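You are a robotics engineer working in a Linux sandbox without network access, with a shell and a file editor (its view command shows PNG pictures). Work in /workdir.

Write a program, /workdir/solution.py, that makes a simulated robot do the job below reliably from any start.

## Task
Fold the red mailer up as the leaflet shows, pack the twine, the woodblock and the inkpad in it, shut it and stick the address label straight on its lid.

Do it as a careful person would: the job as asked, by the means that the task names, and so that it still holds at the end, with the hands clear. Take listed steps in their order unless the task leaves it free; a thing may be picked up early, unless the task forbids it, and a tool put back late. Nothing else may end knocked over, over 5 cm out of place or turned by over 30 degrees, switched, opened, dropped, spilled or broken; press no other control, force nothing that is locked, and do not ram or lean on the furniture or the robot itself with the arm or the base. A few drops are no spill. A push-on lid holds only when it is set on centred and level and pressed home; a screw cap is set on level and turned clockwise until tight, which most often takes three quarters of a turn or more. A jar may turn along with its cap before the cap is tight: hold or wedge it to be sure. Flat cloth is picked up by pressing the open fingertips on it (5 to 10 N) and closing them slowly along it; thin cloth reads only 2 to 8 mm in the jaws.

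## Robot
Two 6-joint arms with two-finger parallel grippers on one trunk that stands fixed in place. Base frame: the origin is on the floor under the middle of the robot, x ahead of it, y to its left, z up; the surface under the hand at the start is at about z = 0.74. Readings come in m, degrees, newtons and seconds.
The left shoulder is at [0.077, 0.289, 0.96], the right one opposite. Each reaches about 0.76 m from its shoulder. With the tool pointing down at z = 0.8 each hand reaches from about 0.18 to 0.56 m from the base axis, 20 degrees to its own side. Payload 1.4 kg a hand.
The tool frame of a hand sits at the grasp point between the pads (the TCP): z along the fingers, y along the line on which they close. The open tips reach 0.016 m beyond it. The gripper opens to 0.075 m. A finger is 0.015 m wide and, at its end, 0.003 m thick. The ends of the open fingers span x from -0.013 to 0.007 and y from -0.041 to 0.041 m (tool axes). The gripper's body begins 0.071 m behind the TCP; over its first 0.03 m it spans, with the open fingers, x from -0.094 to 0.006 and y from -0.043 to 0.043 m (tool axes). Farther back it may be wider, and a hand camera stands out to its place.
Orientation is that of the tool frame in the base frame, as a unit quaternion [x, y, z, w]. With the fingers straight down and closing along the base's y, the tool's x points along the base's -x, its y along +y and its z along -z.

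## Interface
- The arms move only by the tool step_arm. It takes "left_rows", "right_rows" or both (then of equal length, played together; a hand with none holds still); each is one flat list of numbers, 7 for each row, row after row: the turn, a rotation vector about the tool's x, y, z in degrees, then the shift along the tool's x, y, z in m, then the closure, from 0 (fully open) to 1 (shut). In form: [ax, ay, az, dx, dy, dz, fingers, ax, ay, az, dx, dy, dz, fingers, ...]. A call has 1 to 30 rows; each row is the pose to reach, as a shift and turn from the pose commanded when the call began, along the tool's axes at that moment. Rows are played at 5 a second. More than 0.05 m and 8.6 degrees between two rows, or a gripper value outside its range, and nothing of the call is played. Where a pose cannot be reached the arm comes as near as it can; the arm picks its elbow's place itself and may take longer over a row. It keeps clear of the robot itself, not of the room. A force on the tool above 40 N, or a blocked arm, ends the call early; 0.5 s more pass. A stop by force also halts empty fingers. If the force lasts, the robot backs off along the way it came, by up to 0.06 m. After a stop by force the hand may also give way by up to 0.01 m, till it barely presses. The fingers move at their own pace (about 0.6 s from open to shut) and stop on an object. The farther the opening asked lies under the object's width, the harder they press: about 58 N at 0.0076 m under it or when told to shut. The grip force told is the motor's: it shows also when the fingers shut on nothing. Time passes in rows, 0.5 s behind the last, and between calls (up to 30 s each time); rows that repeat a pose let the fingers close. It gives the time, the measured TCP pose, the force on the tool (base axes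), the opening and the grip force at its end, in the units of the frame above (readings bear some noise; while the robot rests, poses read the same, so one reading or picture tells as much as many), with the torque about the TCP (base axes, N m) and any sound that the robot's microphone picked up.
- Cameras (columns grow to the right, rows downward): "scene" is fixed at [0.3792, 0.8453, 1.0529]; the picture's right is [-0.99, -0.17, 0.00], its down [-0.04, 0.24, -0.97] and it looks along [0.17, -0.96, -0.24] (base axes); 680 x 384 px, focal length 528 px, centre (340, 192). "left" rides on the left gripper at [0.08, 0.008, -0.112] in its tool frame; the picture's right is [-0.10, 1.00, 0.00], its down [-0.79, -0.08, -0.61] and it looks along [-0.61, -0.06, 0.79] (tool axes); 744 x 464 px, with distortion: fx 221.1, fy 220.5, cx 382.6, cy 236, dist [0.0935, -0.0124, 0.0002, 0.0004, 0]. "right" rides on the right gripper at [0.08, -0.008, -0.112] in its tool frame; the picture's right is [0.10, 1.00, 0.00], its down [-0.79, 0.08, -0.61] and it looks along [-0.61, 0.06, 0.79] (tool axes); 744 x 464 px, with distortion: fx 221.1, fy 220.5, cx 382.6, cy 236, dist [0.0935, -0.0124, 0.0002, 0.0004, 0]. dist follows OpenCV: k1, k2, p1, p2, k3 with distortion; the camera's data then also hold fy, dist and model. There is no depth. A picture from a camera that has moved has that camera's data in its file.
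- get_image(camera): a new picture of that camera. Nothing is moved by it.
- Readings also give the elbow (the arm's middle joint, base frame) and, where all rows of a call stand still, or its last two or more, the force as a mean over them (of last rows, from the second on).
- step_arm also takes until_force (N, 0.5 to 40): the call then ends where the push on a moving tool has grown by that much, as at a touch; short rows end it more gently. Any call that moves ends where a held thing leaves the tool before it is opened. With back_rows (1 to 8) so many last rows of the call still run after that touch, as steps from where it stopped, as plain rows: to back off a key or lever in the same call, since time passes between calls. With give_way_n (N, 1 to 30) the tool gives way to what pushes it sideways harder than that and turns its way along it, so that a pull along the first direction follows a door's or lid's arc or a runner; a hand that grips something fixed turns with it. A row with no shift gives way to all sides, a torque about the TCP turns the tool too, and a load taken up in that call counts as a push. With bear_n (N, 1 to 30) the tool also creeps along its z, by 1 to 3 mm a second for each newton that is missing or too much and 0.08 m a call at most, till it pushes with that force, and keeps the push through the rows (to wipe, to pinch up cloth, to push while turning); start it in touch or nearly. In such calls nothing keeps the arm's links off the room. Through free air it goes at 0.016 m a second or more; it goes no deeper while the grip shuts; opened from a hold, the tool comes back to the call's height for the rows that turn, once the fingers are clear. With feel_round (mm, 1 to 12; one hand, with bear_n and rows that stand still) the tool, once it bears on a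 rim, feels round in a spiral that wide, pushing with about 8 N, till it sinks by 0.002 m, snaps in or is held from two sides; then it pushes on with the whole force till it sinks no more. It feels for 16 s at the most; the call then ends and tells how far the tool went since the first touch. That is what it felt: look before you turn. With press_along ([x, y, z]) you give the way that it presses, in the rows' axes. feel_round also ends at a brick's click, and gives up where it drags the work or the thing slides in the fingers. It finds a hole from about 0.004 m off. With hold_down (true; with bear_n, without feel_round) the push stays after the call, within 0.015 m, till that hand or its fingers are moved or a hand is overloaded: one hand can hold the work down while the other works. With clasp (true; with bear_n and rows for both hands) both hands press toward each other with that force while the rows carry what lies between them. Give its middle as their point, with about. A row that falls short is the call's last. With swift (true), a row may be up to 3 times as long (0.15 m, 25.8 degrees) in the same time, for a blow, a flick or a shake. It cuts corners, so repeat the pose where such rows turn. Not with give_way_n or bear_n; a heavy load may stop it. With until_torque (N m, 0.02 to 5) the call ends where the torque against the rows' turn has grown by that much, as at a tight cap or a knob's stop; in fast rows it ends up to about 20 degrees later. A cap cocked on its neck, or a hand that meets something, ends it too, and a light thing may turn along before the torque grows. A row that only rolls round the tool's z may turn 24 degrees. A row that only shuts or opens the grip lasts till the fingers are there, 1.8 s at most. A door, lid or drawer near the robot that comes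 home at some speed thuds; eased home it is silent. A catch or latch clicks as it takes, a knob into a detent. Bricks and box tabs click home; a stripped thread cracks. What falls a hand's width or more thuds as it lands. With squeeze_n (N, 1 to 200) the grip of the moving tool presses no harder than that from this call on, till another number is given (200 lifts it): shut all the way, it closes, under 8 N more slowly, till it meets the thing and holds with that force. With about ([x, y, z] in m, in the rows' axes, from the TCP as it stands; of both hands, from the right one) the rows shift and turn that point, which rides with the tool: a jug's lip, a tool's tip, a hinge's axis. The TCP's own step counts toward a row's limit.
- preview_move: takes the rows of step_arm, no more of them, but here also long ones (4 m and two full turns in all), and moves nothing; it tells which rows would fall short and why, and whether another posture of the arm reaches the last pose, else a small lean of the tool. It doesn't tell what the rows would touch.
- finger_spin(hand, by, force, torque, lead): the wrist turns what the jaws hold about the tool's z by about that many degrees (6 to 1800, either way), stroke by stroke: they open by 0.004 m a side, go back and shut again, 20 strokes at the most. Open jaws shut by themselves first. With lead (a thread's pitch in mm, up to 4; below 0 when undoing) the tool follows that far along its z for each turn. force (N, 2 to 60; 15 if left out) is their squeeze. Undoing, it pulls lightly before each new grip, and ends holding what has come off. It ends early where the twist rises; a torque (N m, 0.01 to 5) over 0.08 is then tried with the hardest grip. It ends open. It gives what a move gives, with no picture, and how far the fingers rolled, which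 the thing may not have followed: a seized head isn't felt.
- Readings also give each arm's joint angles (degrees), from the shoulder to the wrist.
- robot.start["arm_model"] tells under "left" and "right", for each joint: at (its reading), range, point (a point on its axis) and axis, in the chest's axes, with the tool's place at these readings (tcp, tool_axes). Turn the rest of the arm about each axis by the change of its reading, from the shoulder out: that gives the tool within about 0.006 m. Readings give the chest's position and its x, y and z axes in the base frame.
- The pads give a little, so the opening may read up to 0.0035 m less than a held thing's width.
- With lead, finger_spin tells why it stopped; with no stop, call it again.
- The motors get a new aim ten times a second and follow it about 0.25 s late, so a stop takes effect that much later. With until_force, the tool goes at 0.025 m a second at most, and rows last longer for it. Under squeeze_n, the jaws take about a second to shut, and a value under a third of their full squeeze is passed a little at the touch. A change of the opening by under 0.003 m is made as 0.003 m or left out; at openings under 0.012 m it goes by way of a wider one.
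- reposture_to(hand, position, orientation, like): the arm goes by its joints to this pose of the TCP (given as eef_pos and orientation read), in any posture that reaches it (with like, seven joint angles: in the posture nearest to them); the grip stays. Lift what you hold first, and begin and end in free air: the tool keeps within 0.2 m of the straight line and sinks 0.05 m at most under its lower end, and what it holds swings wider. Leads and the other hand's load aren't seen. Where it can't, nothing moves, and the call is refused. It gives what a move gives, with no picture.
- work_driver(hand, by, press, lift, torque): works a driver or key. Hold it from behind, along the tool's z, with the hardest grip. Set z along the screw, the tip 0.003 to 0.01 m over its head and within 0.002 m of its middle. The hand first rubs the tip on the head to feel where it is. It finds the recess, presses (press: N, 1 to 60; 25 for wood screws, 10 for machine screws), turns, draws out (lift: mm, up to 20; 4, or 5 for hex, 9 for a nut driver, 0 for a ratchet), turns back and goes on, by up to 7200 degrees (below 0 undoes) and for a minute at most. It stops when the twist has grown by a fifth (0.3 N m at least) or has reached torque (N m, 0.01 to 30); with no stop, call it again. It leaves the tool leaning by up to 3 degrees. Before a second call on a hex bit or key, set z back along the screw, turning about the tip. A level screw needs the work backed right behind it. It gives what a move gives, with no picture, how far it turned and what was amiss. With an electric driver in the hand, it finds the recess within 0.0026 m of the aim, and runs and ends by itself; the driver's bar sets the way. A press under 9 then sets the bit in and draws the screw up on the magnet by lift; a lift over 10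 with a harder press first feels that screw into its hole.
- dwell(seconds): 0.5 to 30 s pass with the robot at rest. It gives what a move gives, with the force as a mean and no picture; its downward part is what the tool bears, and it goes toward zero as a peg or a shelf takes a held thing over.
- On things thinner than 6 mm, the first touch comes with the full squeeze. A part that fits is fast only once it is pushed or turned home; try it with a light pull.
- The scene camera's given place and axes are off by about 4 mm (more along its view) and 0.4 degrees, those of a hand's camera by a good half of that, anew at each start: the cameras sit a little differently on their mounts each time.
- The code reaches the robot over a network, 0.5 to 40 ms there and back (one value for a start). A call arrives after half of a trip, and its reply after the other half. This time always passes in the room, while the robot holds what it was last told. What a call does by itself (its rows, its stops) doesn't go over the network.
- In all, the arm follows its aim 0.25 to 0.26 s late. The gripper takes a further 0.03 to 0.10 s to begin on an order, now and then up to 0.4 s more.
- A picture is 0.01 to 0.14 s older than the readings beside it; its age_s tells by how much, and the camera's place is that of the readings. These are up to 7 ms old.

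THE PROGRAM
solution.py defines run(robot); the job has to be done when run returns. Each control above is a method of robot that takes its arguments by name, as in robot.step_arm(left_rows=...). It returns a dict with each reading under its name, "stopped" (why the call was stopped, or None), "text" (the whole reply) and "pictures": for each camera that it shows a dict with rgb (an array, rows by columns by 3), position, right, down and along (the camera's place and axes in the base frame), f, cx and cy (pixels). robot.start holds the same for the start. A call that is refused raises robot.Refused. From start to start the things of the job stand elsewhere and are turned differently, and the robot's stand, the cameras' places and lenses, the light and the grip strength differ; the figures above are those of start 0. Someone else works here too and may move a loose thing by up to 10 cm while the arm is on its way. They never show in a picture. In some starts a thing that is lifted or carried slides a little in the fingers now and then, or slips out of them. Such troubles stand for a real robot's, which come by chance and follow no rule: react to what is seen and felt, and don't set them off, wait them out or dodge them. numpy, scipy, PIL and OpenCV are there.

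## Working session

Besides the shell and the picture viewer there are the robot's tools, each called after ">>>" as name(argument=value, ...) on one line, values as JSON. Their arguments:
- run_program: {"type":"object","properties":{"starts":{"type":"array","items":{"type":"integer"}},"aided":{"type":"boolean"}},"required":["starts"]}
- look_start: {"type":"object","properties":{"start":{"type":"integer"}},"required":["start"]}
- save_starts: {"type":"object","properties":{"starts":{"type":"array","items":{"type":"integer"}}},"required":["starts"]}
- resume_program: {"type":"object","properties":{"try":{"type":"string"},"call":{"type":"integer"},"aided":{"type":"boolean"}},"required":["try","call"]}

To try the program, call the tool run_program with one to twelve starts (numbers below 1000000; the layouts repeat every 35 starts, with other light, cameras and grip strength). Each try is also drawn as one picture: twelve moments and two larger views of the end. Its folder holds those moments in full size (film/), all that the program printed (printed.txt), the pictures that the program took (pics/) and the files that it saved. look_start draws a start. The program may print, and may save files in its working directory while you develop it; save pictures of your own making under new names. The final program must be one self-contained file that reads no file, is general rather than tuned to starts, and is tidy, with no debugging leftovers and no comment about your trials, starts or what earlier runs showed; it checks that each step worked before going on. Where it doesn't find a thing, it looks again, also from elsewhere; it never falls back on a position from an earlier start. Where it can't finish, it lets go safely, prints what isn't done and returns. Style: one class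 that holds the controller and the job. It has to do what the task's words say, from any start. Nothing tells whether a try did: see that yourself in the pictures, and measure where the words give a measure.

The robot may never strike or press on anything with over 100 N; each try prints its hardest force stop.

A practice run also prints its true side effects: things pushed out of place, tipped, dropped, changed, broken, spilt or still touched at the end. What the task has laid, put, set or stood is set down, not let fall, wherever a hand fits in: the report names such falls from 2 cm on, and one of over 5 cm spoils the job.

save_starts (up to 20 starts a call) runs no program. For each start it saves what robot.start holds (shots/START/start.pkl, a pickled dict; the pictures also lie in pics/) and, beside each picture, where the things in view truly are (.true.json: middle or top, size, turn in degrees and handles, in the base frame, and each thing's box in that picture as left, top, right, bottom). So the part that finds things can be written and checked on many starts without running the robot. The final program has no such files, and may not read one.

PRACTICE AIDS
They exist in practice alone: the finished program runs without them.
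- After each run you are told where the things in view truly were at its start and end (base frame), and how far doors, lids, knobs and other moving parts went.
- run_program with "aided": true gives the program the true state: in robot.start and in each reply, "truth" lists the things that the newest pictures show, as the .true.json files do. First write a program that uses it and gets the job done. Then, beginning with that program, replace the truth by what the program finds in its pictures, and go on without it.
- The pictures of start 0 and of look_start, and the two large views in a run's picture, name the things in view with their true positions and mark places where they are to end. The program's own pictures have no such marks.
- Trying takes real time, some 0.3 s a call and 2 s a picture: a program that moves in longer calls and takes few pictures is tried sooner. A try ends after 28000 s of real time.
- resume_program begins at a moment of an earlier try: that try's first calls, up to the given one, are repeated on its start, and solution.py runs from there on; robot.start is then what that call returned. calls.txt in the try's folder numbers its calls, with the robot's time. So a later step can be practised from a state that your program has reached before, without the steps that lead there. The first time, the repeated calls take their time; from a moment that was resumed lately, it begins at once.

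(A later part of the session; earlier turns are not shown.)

>>> resume_program(try="runs/092_start166", call=306, aided=true)

```text
start 166: the program ran to its end; ended at 704 s after 110 calls; force stops 0; side effects: none; picture: runs/094_start166/film.png
truly, at the start (base frame, m): red mailer middle [0.421, 0.083, 0.741], turned -61.0 degrees; twine middle [0.221, 0.311, 0.749], turned 142.0 degrees; red mailer inside top [0.424, 0.085, 0.743], turned -61.0 degrees; woodblock middle [0.43, 0.366, 0.749], turned 90.0 degrees; inkpad middle [0.431, 0.291, 0.749], turned -20.0 degrees; address label middle [0.505, -0.259, 0.815], turned -63.0 degrees; red mailer left inner wall middle [0.332, 0.241, 0.741], turned to 0.0 degrees (shut 90.0, open 0.0); red mailer left wall top middle [0.347, 0.213, 0.741], turned to 0.0 degrees (shut 90.0, open 0.0); red mailer front wall middle [0.346, 0.041, 0.741], turned to 0.0 degrees (shut 90.0, open 0.0); red mailer left outer wall middle [0.363, 0.185, 0.741], turned to -0.0 degrees (shut 90.0, open 0.0); red mailer left front ear middle [0.293, 0.137, 0.741], turned to -0.0 degrees (shut 90.0, open 0.0); red mailer right front ear middle [0.401, -0.054, 0.741], turned to -0.0 degrees (shut 90.0, open 0.0); red mailer left back ear middle [0.44, 0.22, 0.741], turned to 0.0 degrees (shut 90.0, open 0.0); red mailer right outer wall middle [0.478, -0.02, 0.741], turned to -0.0 degrees (shut 90.0, open 0.0); red mailer left lid wing middle [0.521, 0.252, 0.741], turned to 0.0 degrees (shut 90.0, open 0.0); red mailer right wall top middle [0.494, -0.048, 0.741], turned to 0.0 degrees (shut 90.0, open 0.0)
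truly, at the end (base frame, m): red mailer middle [0.415, -0.016, 0.741], turned -105.0 degrees; twine middle [0.378, 0.411, 0.749], turned 162.0 degrees; woodblock middle [0.506, 0.381, 0.749], turned 30.0 degrees; inkpad middle [0.587, 0.352, 0.749], turned -120.0 degrees; address label middle [0.505, -0.259, 0.815], turned -63.0 degrees; red mailer right wall top middle [0.394, -0.099, 0.8], turned to 78.8 degrees (shut 90.0, open 0.0); red mailer right front ear middle [0.363, -0.09, 0.769], turned to 89.5 degrees (shut 90.0, open 0.0); red mailer right inner wall middle [0.395, -0.095, 0.772], turned to 100.4 degrees (shut 90.0, open 0.0); red mailer right outer wall middle [0.393, -0.102, 0.771], turned to 89.6 degrees (shut 90.0, open 0.0); red mailer right lid wing middle [0.453, -0.128, 0.855], turned to -0.3 degrees (shut 90.0, open 0.0); red mailer front wall middle [0.36, -0.002, 0.77], turned to 89.3 degrees (shut 90.0, open 0.0); red mailer lid middle [0.478, -0.033, 0.854], turned to -6.5 degrees (shut 90.0, open 0.0); red mailer back wall middle [0.47, -0.031, 0.771], turned to 89.2 degrees (shut 90.0, open 0.0); red mailer tuck flap middle [0.489, -0.036, 0.933], turned to -2.5 degrees (shut 90.0, open 0.0); red mailer left wall top middle [0.437, 0.066, 0.8], turned to 85.0 degrees (shut 90.0, open 0.0); red mailer left inner wall middle [0.436, 0.062, 0.772], turned to 94.2 degrees (shut 90.0, open 0.0)
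truly, parts that move: red mailer left inner wall turns from 90 (shut) to 0 (open) degrees: 0 at the start, 0 to 106.3 on the way, 94.2 at the end; red mailer left wall top turns from 90 (shut) to 0 (open) degrees: 0 at the start, 0 to 99.1 on the way, 85 at the end; red mailer front wall turns from 90 (shut) to 0 (open) degrees: 0 at the start, 0 to 91 on the way, 89.3 at the end; red mailer left outer wall turns from 90 (shut) to 0 (open) degrees: -0 at the start, -0 to 90.5 on the way, 89.5 at the end; red mailer left front ear turns from 90 (shut) to 0 (open) degrees: -0 at the start, -0.8 to 165.7 on the way, 89.5 at the end; red mailer right front ear turns from 90 (shut) to 0 (open) degrees: -0 at the start, -0 to 91.7 on the way, 89.5 at the end; red mailer left back ear turns from 90 (shut) to 0 (open) degrees: 0 at the start, -0.7 to 172 on the way, 89.5 at the end; red mailer right outer wall turns from 90 (shut) to 0 (open) degrees: -0 at the start, -0 to 90.4 on the way, 89.6 at the end
```

```bash
cd /workdir && cut -c1-170 runs/094_start166/log.txt | sed -n '8,50p'
```

```text
[544] squeezed:    |r [82 2 20] F[-4 2 3] g8.8/27
[547] squeezed:    |r [82 1 20] F[-0 0 5] g8.8/26
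[549] squeezed: Rtop 67 Rinner 113   |r [83 1 21] F[-4 2 5] g8.6/26
[551] REACH left [-23 66 50 103 37 63] -14.992782105230475 grip_card<prop_back<se
[558] REACH left [-22 62 58 95 36 64] -7.3943120648416 grip_card<prop_back<se
[562] grip: tuck -3   |l [-58 80 126] F[1 -2 -1] g2.1/52
[563] propped: back 88 lid -3 |box [410 163 -84 0]  |l [-58 63 125] F[-5 4 9] g2.1/53 |r [85 -0 21] F[-2 2 5] g8.6/26
[564] stroked:    |r [86 -0 18] F[3 -6 22] g8.6/26
[567] squeezed: front 84 back 90 Rtop 69 Rinner 111   |r [86 -0 19] F[-3 1 1] g8.6/26
[568] stroked: lid -5   |r [87 -1 15] F[5 -7 14] g8.6/26
[571] squeezed:    |r [86 -1 19] F[-4 1 2] g8.6/26
[572] stroked: Rtop 68   |r [87 -2 15] F[4 -7 14] g8.6/26
[575] squeezed: back 88 lid -3 Rtop 72 Rinner 108   |r [87 -2 19] F[0 -2 1] g8.8/26
[578] squeezed:    |r [87 -0 20] F[-2 1 4] g9.1/8
[579] stroked: Rtop 75 Rinner 105   |r [87 1 13] F[3 -5 11] g9.1/9
[581] squeezed:  |box [407 161 -84 0]  |r [86 -2 19] F[2 -3 2] g8.6/33
[582] stroked:    |r [88 -1 16] F[5 -7 17] g8.6/32
[585] squeezed:    |r [86 -2 19] F[1 -0 3] g9.1/9
[586] stroked:    |r [87 -0 14] F[2 -5 13] g9.1/10
[589] squeezed:    |r [87 -2 19] F[-2 1 4] g8.6/32
   !![598] heard: click, click wait<seat<experiment<r
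[598] holding: front 87 Rtop 80 Rinner 99   |r [85 -4 54] F[0 -0 22] g0.0/40
[599] ===== 6 fold the left side real 105
[606] grip:    |r [86 0 22] F[2 -3 1] g8.6/52
[606] REACH left [-25 55 69 90 36 58] -2.0033100400533357 let_go<fold_left<chain
[634] ear: Lbe 172 Rinner 100 |box [442 -39 -100 0]  |l [-52 49 22] F[-1 -3 2] g0.0/40
[639]  look#113 fold_ear<fold_side<fol err [-2 -2 -0] back 88/88
[652] ear: Lfe 166 Lbe 97   |l [-51 -40 30] F[-2 -2 0] g0.0/40
[656]  look#115 fold_ear<fold_side<fol err [-3 -2 -0] front 88/88 Lfe 92/93
[661] tipped: Lfe 93 |box [442 -40 -100 8] 
[664] under: Louter 12 Ltop 8 Linner 7 |box [443 -40 -100 1]  |l [-192 -25 28] F[-2 1 -2] g0.0/40
[666] r90: Louter 85 Ltop 6 Linner 6   |l [-110 1 93] F[-1 -4 1] g44.7/0
[666] rather [0 -9431]
[668] r180: Louter 90 Ltop 77 Linner 12   |l [-67 3 57] F[0 4 2] g55.4/0
[673] r246: Lbe 93 Ltop 99 Linner 52   |l [-76 5 26] F[2 3 0] g29.6/1
[675] squeezed: Lfe 90 Lbe 90 Ltop 74 Linner 106   |l [-84 5 25] F[2 2 8] g8.6/36
[678] squeezed: Ltop 80 Linner 100   |l [-85 1 22] F[-0 -1 6] g9.4/9
   !![679] heard: click, click seat<fold_side<fold_le
[679] stroked: Ltop 83 Linner 97   |l [-85 3 13] F[-2 -4 13] g9.4/10
[690] holding: front 89 Ltop 85 Linner 94   |l [-82 -2 55] F[2 1 21] g0.0/38
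[704] END real 288: front 89 back 89 lid -6 tuck -2 Ltop 85 Linner 94 Rfe 90 Router 90 Rtop 79 Rinner 100 |box [415 -16 -105 0] 
  rel twi [-403 -146 9] -93 t0 woo [-407 -15 9] 135 t0 ink [-400 71 9] -15 t0 add [211 150 75] 42 t0
```

```bash
cd /workdir && tail -11 runs/090_start166/log.txt | cut -c1-170 | head -9; grep -l "click.*wait<seat\|click.*press<seat" runs/0[6-9]*/log.txt | wc -l;  ls runs/0[6-9]*/ck_07.pkl | wc -l
```

```text
[554] stroked:    |r [83 1 18] F[3 -7 18] g8.6/32
[557] squeezed:    |r [82 1 21] F[0 -1 4] g9.1/9
[558] stroked:    |r [82 2 15] F[0 -4 13] g9.1/9
[562] squeezed:    |r [82 1 20] F[-4 3 3] g8.8/23
[563] stroked:    |r [83 2 17] F[0 -5 19] g8.8/23
[572] holding: Rbe 78 Router 45 Rtop 45 Rinner 74 |box [409 161 -85 0]  |r [87 -3 55] F[2 -0 22] g0.0/41
[577] holding: Rtop 42 Rinner 77   |r [84 7 51] F[1 -1 27] g0.0/41
[582] holding: Router 43   |r [86 -15 53] F[-0 0 27] g0.0/41
[583] EXC Trouble('the tabs of the right wall would not click home') ['fold_right: self.fold_side(RIGHT, ([-50, -56.5, 23], 0, 27))', 'fold_side: self.seat(hand)', 'seat:
4
87
```

```bash
cd /workdir && for r in runs/07[3-9]_* runs/08* runs/090*; do awk '/===== 5/{f=1} /===== 6/{f=0} f&&/squeezed/{n++} END{if(n)print n}' $r/log.txt; done | sort -n | uniq -c | tr '\n' ';'; echo; awk '/===== 12/{f=1} f' runs/090_start160/log.txt | cut -c1-170 | tail -16;  awk '/===== 12/{f=1} f' runs/090_start114/log.txt | cut -c1-170 | tail -22 | head -14
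```

```text
     34 1;     20 2;      3 3;      4 4;      2 5;      1 6;      5 10;
[891] laid:    |r [18 -28 69] F[2 -1 2] g0.2/55
[891] dabs 0.035
[900] pinned:  |box [383 -18 -86 0]  |l [17 15 58] F[3 4 7] g0.0/42 |r [20 -28 69] F[3 -1 1] g0.2/55
[900] REACH right [58 0 145 6 124 124] -6.4713172347921954 lay_label<stick_label<
[912] dabs 0.060
[931] dabbed:   
[933]  seen label 0.97 [379 -37] err [1 -2] 0 z799 tilt2
[933] REACH right [-29 78 14 98 93 -10] -34.8292228643803 shove_feeder<stick_lab
[941] REACH right [-30 77 14 96 93 -10] -29.63600033120931 settle<shove_feeder<st
[941] REACH right [-30 77 14 96 93 -10] -28.40428480773619 settle<shove_feeder<st
[942] REACH right [-30 77 14 96 93 -10] -29.439416105381177 settle<shove_feeder<st
[943] REACH right [-29 81 14 95 93 -10] -30.25698113904388 shove_feeder<stick_lab
[950] shoved [2 -7 -18] [17.8, -6.3, 15.7]
[967] DONE
[967] END real 1561: front 89 back 91 lid 91 tuck 88 Louter 90 Ltop 85 Linner 95 Lwing 103 Router 90 Rtop 81 Rinner 98 Rwing 102  
  rel twi [17 25 12] -125 t0 woo [-33 -3 12] 87 t0 ink [18 -24 12] 89 t0 add [17 -4 59] 6 t2
[774] ===== 12 stick the label on real 1390
[784]  seen label 0.75 [440 -441] err [-2 1] 1 z815 tilt0
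[784] label plan (np.float64(0.016), (0, 0, 45), np.float64(0.0), np.float64(-50.0))
[799] slid:  |box [496 4 -79 0]  |l [-101 -71 51] F[1 3 0] g0.0/45 |r [81 7 59] F[2 -6 6] g0.0/44
[808] slid:  |box [450 7 -56 0]  |l [-108 -77 51] F[2 4 -1] g0.0/45 |r [80 -45 59] F[2 5 10] g0.0/43
[816] slid:  |box [445 2 -51 0]  |l [-88 14 56] F[2 5 8] g0.0/45 |r [95 -35 59] F[-3 -1 8] g0.0/43
[832]  seen label 0.73 [440 -450] err [-2 -8] -2 z815 tilt0
   !![836] stopped in row 5 (right hand): the force on the tool passed its limit at 46 N ;  take_label<stick_label
[837] pinched:    |r [321 -288 85] F[-0 1 -1] g0.4/59
[837] pinch [-1 -26 12] 50
[841] peeled:    |r [303 -291 178] F[-1 -3 -1] g0.4/59
[849] laid:    |r [18 -27 67] F[-0 1 0] g0.4/59
[849] dabs 0.032
[859] pinned:    |l [17 17 57] F[-1 -2 6] g0.0/45 |r [17 -26 66] F[-0 -1 1] g0.4/59
```

```bash
cd /workdir && grep -h "^  rel" runs/07[3-9]_*/log.txt runs/08*/log.txt runs/090*/log.txt | grep -o -E "add \[[^]]* 5[89]\] -?[0-9]+" | awk '{print $NF+0}' | sort -n | uniq -c | tr '\n' ';'; echo; awk '/===== 12/{f=1} f' runs/090_start160/log.txt | cut -c1-170 | grep -v REACH | head -24; sed -n '/^THINGS/,/^}/p' src/03_things.py; sed -n '/^def find_thing/,/^def map_value/p' src/03_things.py | head -60
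```

```text
      5 -2;      9 -1;     25 0;      8 1;      1 4;      2 6;
[767] ===== 12 stick the label on real 1344
[778]  seen label 0.83 [240 -463] err [4 2] 0 z815 tilt0
[778] label plan (np.float64(-0.005), (180, -20, 30), np.float64(0.06), np.float64(-95.0))
[789] shoved [-3 34 -8] [-17.8, 7.5, 6.2]
[794]  seen label 0.86 [296 -483] err [2 1] 0 z815 tilt0
[794] label plan (np.float64(0.006), (0, -10, 38), np.float64(0.06), np.float64(-50.0))
[804] shoved [-1 38 -8] [-8.3, 1.1, 9.2]
[808]  seen label 0.88 [354 -505] err [2 1] 0 z815 tilt0
[808] label plan (np.float64(0.014), (0, 0, 38), np.float64(0.0), np.float64(-50.0))
[823] slid:  |box [383 -15 -87 0]  |l [-88 -28 58] F[-0 4 12] g0.0/42 |r [78 58 57] F[2 -5 1] g0.0/42
[832] slid: Ltop 84   |l [-82 34 59] F[-4 -3 8] g0.0/42 |r [95 94 56] F[1 -5 0] g0.0/43
[842] slid:    |l [-81 34 59] F[-1 3 7] g0.0/42 |r [96 95 56] F[1 -7 -0] g0.0/42
[852] slid:    |l [-81 34 59] F[-3 1 7] g0.0/42 |r [95 92 56] F[1 -5 0] g0.0/42
[872]  seen label 0.83 [356 -507] err [4 -1] 0 z815 tilt0
[876] pinched:    |r [473 -92 86] F[-2 -3 7] g0.2/54
[876] pinch [0 -26 13] 48
[879] peeled:    |r [465 -109 178] F[-1 2 -2] g0.2/55
[891] laid:    |r [18 -28 69] F[2 -1 2] g0.2/55
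[891] dabs 0.035
[900] pinned:  |box [383 -18 -86 0]  |l [17 15 58] F[3 4 7] g0.0/42 |r [20 -28 69] F[3 -1 1] g0.2/55
[912] dabs 0.060
[931] dabbed:   
[933]  seen label 0.97 [379 -37] err [1 -2] 0 z799 tilt2
[950] shoved [2 -7 -18] [17.8, -6.3, 15.7]
THINGS = {
    "twine": (0.018, WOOD, (140, 95, 25), [(oval(47, 47), (245, 230, 215)), (oval(8.5, 8.5), (70, 65, 60))]),
    "woodblock": (0.018, WOOD, (115, 82, 50), [(oblong(50, 36), (250, 222, 170)), (oval(40, 10, 22), (135, 148, 100))]),
    "inkpad": (0.018, WOOD, (50, 70, 55), [(oblong(33, 33), (75, 135, 105))]),
    "label": (FEEDER, SLATE, SLATE, [(oblong(80, 70, 40), SLATE), *LABEL]),
    "stuck label": (0.0, WOOD, WOOD, LABEL),
}
def find_thing(view, name, centre, half, level=TABLE, boxed=False):
    """Search a picture for a thing, coarsely and then finely. Gives the likeness and the place."""
    yaws, step = {"twine": ([0], 0.003), "woodblock": (range(0, 180, 20), 0.0025),
                  "inkpad": (range(0, 90, 15), 0.003)}.get(name, (range(0, 360, 15), 0.006))
    _, place = match_thing(view, name, centre, half, step, yaws, level, boxed)
    for turns, half, step in (((-12, -8, -4, 0, 4, 8, 12), 2 * step, step / 2), ((-2, -1, 0, 1, 2), step, step / 4)):
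        turns = place[2] + np.array(turns if len(yaws) > 1 else yaws)
        likeness, place = match_thing(view, name, place, half, step, turns, level, boxed)
    return likeness, place


def find_blank(views):
    """The flat blank's place, and the share of its area that speaks for it."""
    step, reach = 0.006, 0.31
    grid = ground_grid((0.45, 0.0), 0.6, step, TABLE + CARD)
    evidence = np.mean([card_evidence(sample(view["rgb"], project(view, grid))) for view in views], 0)
    best = -1.0, None
    for yaw in range(-180, 180, 5):
        turn = rot("z", yaw)[:2, :2]
        card = stencil([(panel[3] @ turn.T, 1) for panel in PANELS.values()], reach, step, (0,))
        share = cv2.filter2D(evidence, -1, (2 * card - cv2.dilate(card, disc(5))) / card.sum(), borderType=0)
        spot = np.unravel_index(share.argmax(), share.shape)
        if share[spot] > best[0]:
            best = float(share[spot]), np.array([*grid[spot][:2], yaw])
    return best
```

```bash
cd /workdir && ls && ls runs | tail -30 && wc -l src/* && cat build.py
```

```text
L
bak
build.py
exp
last.sh
pics
runs
shots
solution.py
src
src_old
start0
tools
view
085_start138
086_start114
086_start121
086_start122
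086_start126
086_start127
086_start128
086_start129
086_start131
086_start138
086_start173
087_start114
088_start122
089_start122
090_start114
090_start122
090_start129
090_start143
090_start147
090_start151
090_start156
090_start158
090_start160
090_start165
090_start166
090_start168
091_start166
092_start166
093_start166
094_start166
   179 src/00_head.py
   157 src/01_model.py
    31 src/02_state.py
   188 src/03_things.py
    45 src/04_table.py
    50 src/05_plan.py
   397 src/10_core.py
   103 src/20_survey.py
   179 src/25_goods.py
   142 src/27_site.py
   373 src/30_fold.py
   315 src/50_shut.py
    34 src/70_work.py
    92 src/80_dev.py
     3 src/90_main.py
  2288 total
#!/usr/bin/env python3
"""build.py exp/x.py [checkpoint.pkl ...]  -> dev solution.py ;  build.py final -> final solution.py"""
import sys,glob,pickle,base64,os,zlib
final=sys.argv[1]=='final'
fs=[f for f in sorted(glob.glob('/workdir/src/*.py')) if not os.path.basename(f).startswith('8' if final else '9')]
s=''.join(open(f).read() for f in fs)
if final: s=''.join(l for l in s.splitlines(True) if not l.rstrip().endswith('# dev'))
else:
    cks=[pickle.load(open(f,'rb')) for f in sys.argv[2:]]
    s+='\nSAVED=%r\n'%base64.b64encode(zlib.compress(pickle.dumps(cks)))+open(sys.argv[1]).read()
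    for f,(t,_) in zip(sys.argv[2:],cks):
        L=[l.split() for l in open(os.path.dirname(f)+'/calls.txt')]
        print('resume',os.path.dirname(f),[l[0] for l in L if len(l)>3 and l[3]=='dwell' and abs(float(l[1])-t)<.16])
compile(s,'s','exec'); open('/workdir/solution.py','w').write(s)
```

```bash
cd /workdir && cat src/50_shut.py src/70_work.py src/90_main.py
```

```text
    # ------------------------------------------------------------------ shutting

    def on_lid(self, lid, x=56, y=0):
        """Fingertips that come from the side to a point on the lid."""
        return self.at([x, y, 71], *((180, 60) if self.mirror > 0 else (0, -60)), 0, lid)

    def at_wing(self, angle, radius, gap, lid, off=4):
        """Fingertips with a gap (mm), of which the front one is behind a wing that is folded by an angle."""
        c, s = cos_sin(angle)
        return self.on_lid(lid, 77 + radius * c + off * s, -radius * s + off * c + gap / 2)

    def at_tuck(self, angle, radius, lid, off=3):
        """Fingertips behind the tuck flap that is folded by an angle. They roll along with it."""
        c, s = cos_sin(angle)
        point = self.at([0, -radius * s + off * c, 110 + radius * c + off * s], frame=lid)[:3, 3]
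        return pose(point, self.at([0, 0, 0], 180, 25, np.interp(angle, (0, 114), (15, -40)))[:3, :3])

    def push_flap(self, hand, pushes):
        """Push on a flap (fingertip pose, gap, force) while the other hand holds the lid against it."""
        holder = OTHER[hand]
        calm = self.aim(holder)
        self.play({hand: [(self.pushing(hand, tip, force), gap) for tip, gap, force in pushes],
                   holder: [self.pushing(holder, calm, -0.8 * force, tip[:3, 3]) for tip, _, force in pushes]},
                  speed=0.07, in_step=True)
        return calm

    def fold_wing(self, hand):
        """Fold a wing flat onto the lid and pinch it there, so that it later springs back to just past square."""
        self.mirror, name = -SIDE[hand], f"{hand} wing"
        for force in (3.5, 5, 6):
            self.go(hand, self.at_wing(0, 41, 0, self.lid(), 22))
            self.recheck((name, -10, 120))
            lid = self.lid()
            calm = self.push_flap(hand, [(self.at_wing(angle, radius, gap, lid), gap / 1000,
                                          -force * lid[:3, :2] @ (cos_sin(90 - angle) * [self.mirror, 1]))
                                         for angle, radius, gap in WING_STROKE])
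            self.say('folded', hands=HANDS)  # dev
            self.play({hand: [(self.on_lid(lid), 0.012), None], OTHER[hand]: [calm]}, speed=0.05)
            self.fingers(hand, 0)
            self.say('pinch', hands=[hand])  # dev
            if 0.003 < self.now[f"{hand}_finger_gap"] < 0.007:
                self.expect(name, 172, 2)
                return
            self.let_go(hand, 0.03, 0.09)
        raise Trouble(f"the {name} would not fold")

    def fold_wings(self):
        """Fold both wings and, holding the lid by the left one, lower it until the box takes the right one in."""
        self.mirror = 1
        self.park(LEFT)
        turn = self.on_lid(self.lid(-9))[:3, :3]
        self.grip_card(RIGHT, lambda: pose(self.on_lid(self.lid())[:3, 3], turn), 0.055, 0.085)
        self.things = {"label": self.things["label"]}
        self.shift(RIGHT, "lid", self.on_lid(self.lid(6)))
        self.move(RIGHT, self.pushing(RIGHT, self.on_lid(self.lid(8)), -4 * UP), None)
        self.expect("lid", 6, 3)
        self.fold_wing(LEFT)
        grip = self.on_lid(pose())
        self.let_go(RIGHT, 0.04, 0.09)
        self.move(LEFT, self.pushing(LEFT, self.lid() @ grip, -4 * UP))
        for seconds in (6, 15):
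            self.fold_wing(RIGHT)
            self.wait(seconds)
            self.let_go(RIGHT, 0.014, 0.07)
            self.expect("right wing", 100, 5)
            self.recheck(("right wing", 40, 125))
            if self.angles()["right wing"] > 88:
                break
        self.move(LEFT, *[self.pushing(LEFT, self.lid(angle) @ grip, -4 * UP) for angle in (20, 32, 44, 55)], speed=0.06)
        self.say('lowered', hands=[LEFT])  # dev

    def lead_tuck(self, further):
        """Fold the tuck flap and lower the lid while a finger holds the flap in. Returns whether it is behind the wall."""
        self.expect("lid", 53, 4)
        self.go(RIGHT, self.at_tuck(0, 44, self.lid(), 22))
        self.recheck(mm=4)
        lid = self.lid()
        grip = inv(lid) @ self.tip(LEFT)
        self.note('grip', 1000 * grip[:3, 3], turn_of(inv(pose(R=hand_axes(180, -60))) @ grip))  # dev

        def held():
            return self.tip(LEFT) @ inv(grip)

        def lower(angle, tuck):
            goal = held() @ pose(R=rot("x", angle))
            self.play({LEFT: [goal @ inv(held()) @ self.aim(LEFT)], RIGHT: [self.ahead(RIGHT, self.at_tuck(tuck, 31, goal))]},
                      speed=0.04)
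            self.say('lower', hands=HANDS)  # dev

        calm = self.push_flap(RIGHT, [(self.at_tuck(angle, radius, lid), 0, -force * lid[:3, 1:3] @ cos_sin(angle))
                                      for angle, radius, force in TUCK_STROKE])
        self.wait(2)
        self.say('over', hands=HANDS)  # dev
        self.play({LEFT: [calm], RIGHT: [self.at_tuck(124 + further, 32, lid)]}, speed=0.06)
        self.move(RIGHT, self.ahead(RIGHT, self.at_tuck(124 + further, 32, held())))
        self.say('tuck', hands=HANDS)  # dev
        height = self.tip(LEFT)[2, 3]
        lower(9, 122 + further)
        lower(6, 116 + further / 2)
        sunk = self.tip(LEFT)[2, 3] < height - 0.012
        if sunk:
            lower(5, 114)
        self.move(RIGHT, *[pose(self.way([0, -0.025, z])) @ self.tip(RIGHT) for z in (0.015, 0.05)])
        self.say('off')  # dev
        self.expect("lid", 72 if sunk else 62, 3)
        self.expect("tuck", 100, 4)
        return sunk and not self.looks_rather(self.look_at_lid(), {"tuck": 65})

    def look_at_lid(self):
        self.go(RIGHT, self.at([105, -25, 110], 90, 20, 20))
        return self.recheck(mm=6)

    def tuck_in(self):
        """Lead the tuck flap in, draw the left fingers out from under the lid and press the lid down."""
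        ajar = self.aim(LEFT)
        for further in (2, 8, 14, 14):
            if self.lead_tuck(further):
                break
            self.move(LEFT, raised(ajar, 0.003), speed=0.04)
            self.expect("tuck", 68, 5)
        else:
            raise Trouble("the tuck flap would not go in")
        for _ in range(3):
            self.move(RIGHT, self.at([88, -10, 72], 90, 20, 20))
            self.press(RIGHT, self.at([85, -10, 60], 90, 20, 20))
            self.say('wall', hands=HANDS)  # dev
            self.move(LEFT, (self.tip(LEFT), 0.012), None, self.tip(LEFT) @ pose([0, 0, -0.06]), speed=0.06)
            self.say('out', hands=HANDS)  # dev
            self.move(RIGHT, self.tip(RIGHT) @ pose([0, 0, -0.03]))
            self.look_at_lid()
            if apply(inv(self.box()), self.tip(LEFT)[:3, 3])[0] < -0.092:
                break

        def on_top(angle, off=0):
            return pose(self.at([20, 2 + off, 92], frame=self.lid(angle))[:3, 3], above[:3, :3])

        above = self.at([95, -20, 150], 90, 20, 20)
        for force in (4, 6, 8):
            self.move(RIGHT, above, on_top(55, 20))
            self.move(RIGHT, on_top(72), on_top(80), on_top(90), self.pushing(RIGHT, on_top(91), -force * UP), speed=0.05)
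            self.wait(4)
            self.say('pressed', hands=[RIGHT])  # dev
            self.move(RIGHT, on_top(90, 60), speed=0.08)
            for crease, angle in (("lid", 90), ("tuck", 90), ("left wing", 98), ("front", 89)):
                self.expect(crease, angle, 1)
            if not self.looks_rather(self.recheck(), *({"lid": angle} for angle in (80, 70, 55, 35))):
                return
        raise Trouble("the lid would not stay shut")

    # ------------------------------------------------------------------ labelling

    def on_label(self, label, grip, y, z, gap=0.0):
        """Fingers that come in over the label's free end: y is how far the lower tip is past it (mm), z its height."""
        heading, lean, tilt = grip
        sign = 1 if heading == 0 else -1
        return self.at([0, y - 40, z], heading, lean, sign * tilt, label) @ pose([0, sign * gap / 2, 0])

    def label_spot(self):
        return self.box() @ pose(LABEL_SPOT)

    def plan_label(self):
        """The grip for the label, how far the feeder must move to allow it, and the mailer's place for laying it on."""
        label, here = placed(self.things["label"], TABLE + FEEDER), place_of(self.box())
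        across = min(self.sites["lid"][1], 0)
        places = np.array([here] + [(x, across, yaw) for yaw in (-95, -80, -65, -50) for x in (0.44, 0.47)])
        shoves = np.array([0, 0.06] if map_value(self.map["low"], apply(label, [0, 0.105, 0])) > 0.08 else [0])
        cost = np.add.outer(0.008 * (shoves > 0), 0.006 * (places != here).any(1) + 0.00002 * np.abs(places - here)[:, 2])
        spots = [placed(place) @ pose(LABEL_SPOT) for place in places]
        pinning = [np.array([arm_balls(LEFT, pose(spot[:3, 3], hand_axes(heading, lean)), 0)[16:]
                             for heading in (-120, -90, -60) for lean in (15, 40)]) for spot in spots]

        def laying_room(grip, spot, left_arms):
            tip = self.on_label(spot, (*grip[:2], 42), 10, 8)
            balls = arm_balls(RIGHT, tip, 0)
            bulk = balls[norm(balls[:, :3] - tip[:3, 3], axis=1) > 0.06]
            return min(0.002 * self.margin(RIGHT, tip), block_gap(bulk, *TRUNK).min(), (bulk[:, 2] - bulk[:, 3]).min() - TABLE,
                       block_gap(bulk, spot @ pose(-LABEL_SPOT), (0.089, 0.058, 0.06)).min(),
                       0.006 + 0.4 * ball_gap(left_arms, balls).min(1).max())

        best = -np.inf, None
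        for grip in product((0, 180), range(-60, 41, 10), (45, 38, 30)):
            taking = np.min([self.ease(RIGHT, [self.on_label(label, grip, y + 1000 * far, z) for far in shoves], 0.03,
                                       ("feeder", "arm")) for y, z in ((8, -3), (-12, 5), (12, 35))], axis=0)
            laying = [laying_room(grip, spot, arms) for spot, arms in zip(spots, pinning)]
            merit = np.minimum.outer(taking, laying).clip(None, 0.024) - cost - 0.0003 * (45 - grip[2]) - 0.00012 * abs(grip[1])
            if merit.max() > best[0]:
                i, k = np.unravel_index(merit.argmax(), merit.shape)
                best = merit.max(), (grip, shoves[i], places[k])
        self.note('label plan', (round(best[0], 3), *best[1][:2], best[1][2][2].round()))  # dev
        return best[1]

    def shove_feeder(self, far):
        """Push the feeder along the label's length, with the open fingers astride the label."""
        label, way = placed(self.things["label"], TABLE + FEEDER), np.sign(far)
        along, touch = way * label[:3, 1], self.at([0, 38 - 66 * way, -16], 90, 8 * way, 0, label)
        before = pose(-0.012 * along) @ touch
        self.go(RIGHT, raised(before, 0.03), OPEN)
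        self.settle(RIGHT, raised(before, 0.03))
        self.move(RIGHT, before, self.pushing(RIGHT, pose((abs(far) + 0.035) * along) @ touch, 12 * along), None, speed=0.04)
        self.note('shoved', 1000 * (inv(label) @ self.tip(RIGHT))[:3, 3], self.now['right_contact_force'])  # dev
        self.things["label"] = place_of(pose((self.tip(RIGHT) - touch)[:3, 3] @ along * along) @ label)
        self.move(RIGHT, *[pose(height * UP - 0.01 * along) @ self.tip(RIGHT) for height in (0, 0.05)], speed=0.08)

    def take_label(self, grip):
        """Pinch the label's free end and peel it off the feeder. Gives the fingertips' pose on the label.

        The label is too thin to show in the fingers' gap, but they press harder on it than on each other."""
        self.fingers(RIGHT, 0)
        self.wait(0.5)
        empty = 1.14 * self.now["right_grip_force"]
        for attempt, depth in enumerate((4, 4, 7, 7, 2, 2, 4, 4)):
            place = self.things["label"]
            self.go(RIGHT, self.on_label(placed(place, TABLE + FEEDER), grip, -16, 14), 0.03)
            likeness, found = find_thing(self.view(RIGHT), "label", place, 0.012)
            self.seen("label", likeness, found)  # dev
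            if likeness > 0.55 and abs(wrap(found[2] - place[2])) < 10:
                place = found
            elif attempt % 2 == 0:
                self.locate("label")
                continue
            label = placed(place, TABLE + FEEDER)
            before, under = (self.on_label(label, grip, y, -7, 0.03) for y in (-13, depth))
            self.move(RIGHT, before, speed=0.06)
            self.settle(RIGHT, before)
            self.move(RIGHT, under @ inv(before) @ self.aim(RIGHT), speed=0.05)
            self.settle(RIGHT, under)
            trim = self.aim(RIGHT) @ inv(under)
            self.move(RIGHT, *[(trim @ self.on_label(label, grip, depth + y, z, gap), gap)
                               for y, z, gap in ((4, 2, 0.03), (5, 5, 0.015), (7, 8, 0))], None, None, None, speed=0.04)
            self.say('pinched', hands=[RIGHT])  # dev
            pinched = inv(label) @ self.tip(RIGHT)
            self.note('pinch', 1000 * pinched[:3, 3], '%.0f' % empty)  # dev
            self.move(RIGHT, *[self.on_label(label, grip, y, z) for y, z in ((14, 15), (16, 35), (10, 60), (-5, 105))],
                      speed=0.04)
            self.say('peeled', hands=[RIGHT])  # dev
            if self.now["right_grip_force"] > empty:
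                return pinched
        raise Trouble("the label would not come off its feeder")

    def lay_label(self, grip, pinched):
        """Set the label's far end on the lid, let the rest roll down, and pin it there while the fingers leave it."""
        free = 0.058 + norm(pinched[1:3, 3] + [0.018, 0])

        def laying(back, up):
            return self.label_spot() @ pose([pinched[0, 3], 0.04 - back * free, up * free],
                                                      rot("x", 42 - grip[2]) @ pinched[:3, :3])

        self.move(RIGHT, *self.route(RIGHT, raised(laying(0.59, 1), 0.034), 0, load=(0.04, 0.05)))
        self.recheck()
        self.move(RIGHT, laying(0.59, 1), speed=0.1)
        self.settle(RIGHT, laying(0.59, 1))
        trim = self.aim(RIGHT) @ inv(self.tip(RIGHT))
        self.move(RIGHT, *[trim @ laying(*station) for station in ((0.62, 0.72), (0.76, 0.5), (0.88, 0.27), (0.94, 0.12))],
                  None, speed=0.04)
        self.say('laid', hands=[RIGHT])  # dev
        self.recheck()
        opened = self.aim(RIGHT) @ pose([0, 0.005 if grip[0] == 0 else -0.005, 0])
        away = [pose(self.way(shift)) @ opened for shift in ((0, -0.05, 0), (0, -0.055, 0.04))]
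        self.press(LEFT, self.dabs([(0, 0.016)], [opened, *away])[0], 7)
        self.say('pinned', hands=HANDS)  # dev
        self.move(RIGHT, (opened, 0.016), None, None, *away, speed=0.05)
        self.lift(LEFT)
        self.recheck()
        self.park(RIGHT)

    def dabs(self, points, shun=()):
        """Poses of the left fingertips on points of the label that leave most room, also to poses of the right hand."""
        points = apply(self.label_spot(), np.c_[points, np.zeros(len(points))])
        turns = np.array([hand_axes(heading, lean, tilt) for heading in range(-150, 31, 30)
                          for lean in (-15, 5, 25, 42) for tilt in (-30, -15, 0, 15, 30)])
        ease = np.min([self.ease(LEFT, [pose(point, R) for R in turns], 0, PANELS)
                       for point in (*points, points[0] + 0.025 * UP)], axis=0)
        balls = np.array([arm_balls(LEFT, pose(points[0], R), 0) for R in turns])
        balls[..., 3] += 0.2 * norm(balls[..., :3] - points[0], axis=-1).clip(None, 0.2) - 0.01
        for tip in shun:
            ease = np.minimum(ease, ball_gap(balls, arm_balls(RIGHT, tip, 0.016)).min(1))
        self.note('dabs', '%.3f' % ease.max())  # dev
        return [pose(point, turns[np.argmax(ease.clip(None, 0.03) - 0.02 * turns[:, 2, 2])]) for point in points]

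    def stick_label(self):
        self.mirror = 1
        self.park(LEFT)
        self.locate("label")
        home = placed(self.things["label"])
        for attempt in range(5):
            grip, shove, place = self.plan_label()
            if not shove or attempt == 4:
                break
            self.shove_feeder(shove)
            self.locate("label")
        shoved = attempt > 0
        for _ in range(4):
            if abs(wrap(place_of(self.box())[2] - place[2])) > 5:
                self.slide([blend(self.box(), placed(place, TABLE + CARD / 2), t) for t in np.linspace(0.2, 1, 5)],
                           [(x, y, 60) for x in (-85, 85) for y in (-35, 0, 35)])
        self.park(LEFT)
        self.lay_label(grip, self.take_label(grip))
        dabs = self.dabs([(x, y) for y in (0.03, 0.01, -0.01, -0.028) for x in (-0.015, 0.015)])
        self.go(LEFT, raised(dabs[0], 0.025))
        for dab in dabs:
            self.move(LEFT, raised(dab, 0.013), raised(dab, 0.004), self.pushing(LEFT, dab, -4 * UP), None,
                      raised(dab, 0.013))
        self.say('dabbed')  # dev
        self.lift(LEFT)
        view = self.watch(LEFT, self.label_spot()[:3, 3], 0.1)
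        self.recheck()
        likeness, place = find_thing(view, "stuck label", self.box()[:3, 3], 0.06, TABLE + 0.06, True)
        self.seen("label", likeness, place)  # dev
        for _ in range(3):
            astray = (inv(home) @ placed(self.things["label"]))[1, 3]
            if shoved and astray > 0.015:
                self.shove_feeder(-astray)
        if likeness < 0.6 or abs(wrap(place[2] - place_of(self.box())[2], 180)) > 8:
            raise Trouble("the label does not lie straight on the lid")

    # ------------------------------------------------------------------ the job

    def steps(self):
        return [("find the things", self.survey),
                ("lay the blank ready", self.lay_ready),
                ("raise the front wall", self.raise_front),
                ("raise the back wall", self.raise_back),
                ("square both walls", self.square_walls),
                ("fold the right side", self.fold_right),
                ("fold the left side", self.fold_left),
                *[(f"pack the {name}", lambda name=name: self.pack(name)) for name in GOODS],
                ("fold the wings", self.fold_wings),
                ("shut the lid", self.tuck_in),
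                ("stick the label on", self.stick_label)]

    def clear_hands(self):
        for hand in HANDS:
            try:
                self.let_go(hand, max(self.now[f"{hand}_finger_gap"] + 0.01, 0.02), 0.03)
                self.park(hand)
            except (Trouble, self.robot.Refused) as trouble:
                print(f"The {hand} hand stays where it is: {trouble}.")

    def work(self):
        steps = self.steps()
        for index, (_, step) in enumerate(steps):
            try:
                step()
            except (Trouble, self.robot.Refused) as trouble:
                print(f"Stopped, as {trouble}. Not done: {', '.join(name for name, _ in steps[index:])}.")
                break
        self.clear_hands()


def run(robot):
    Job(robot).work()
```

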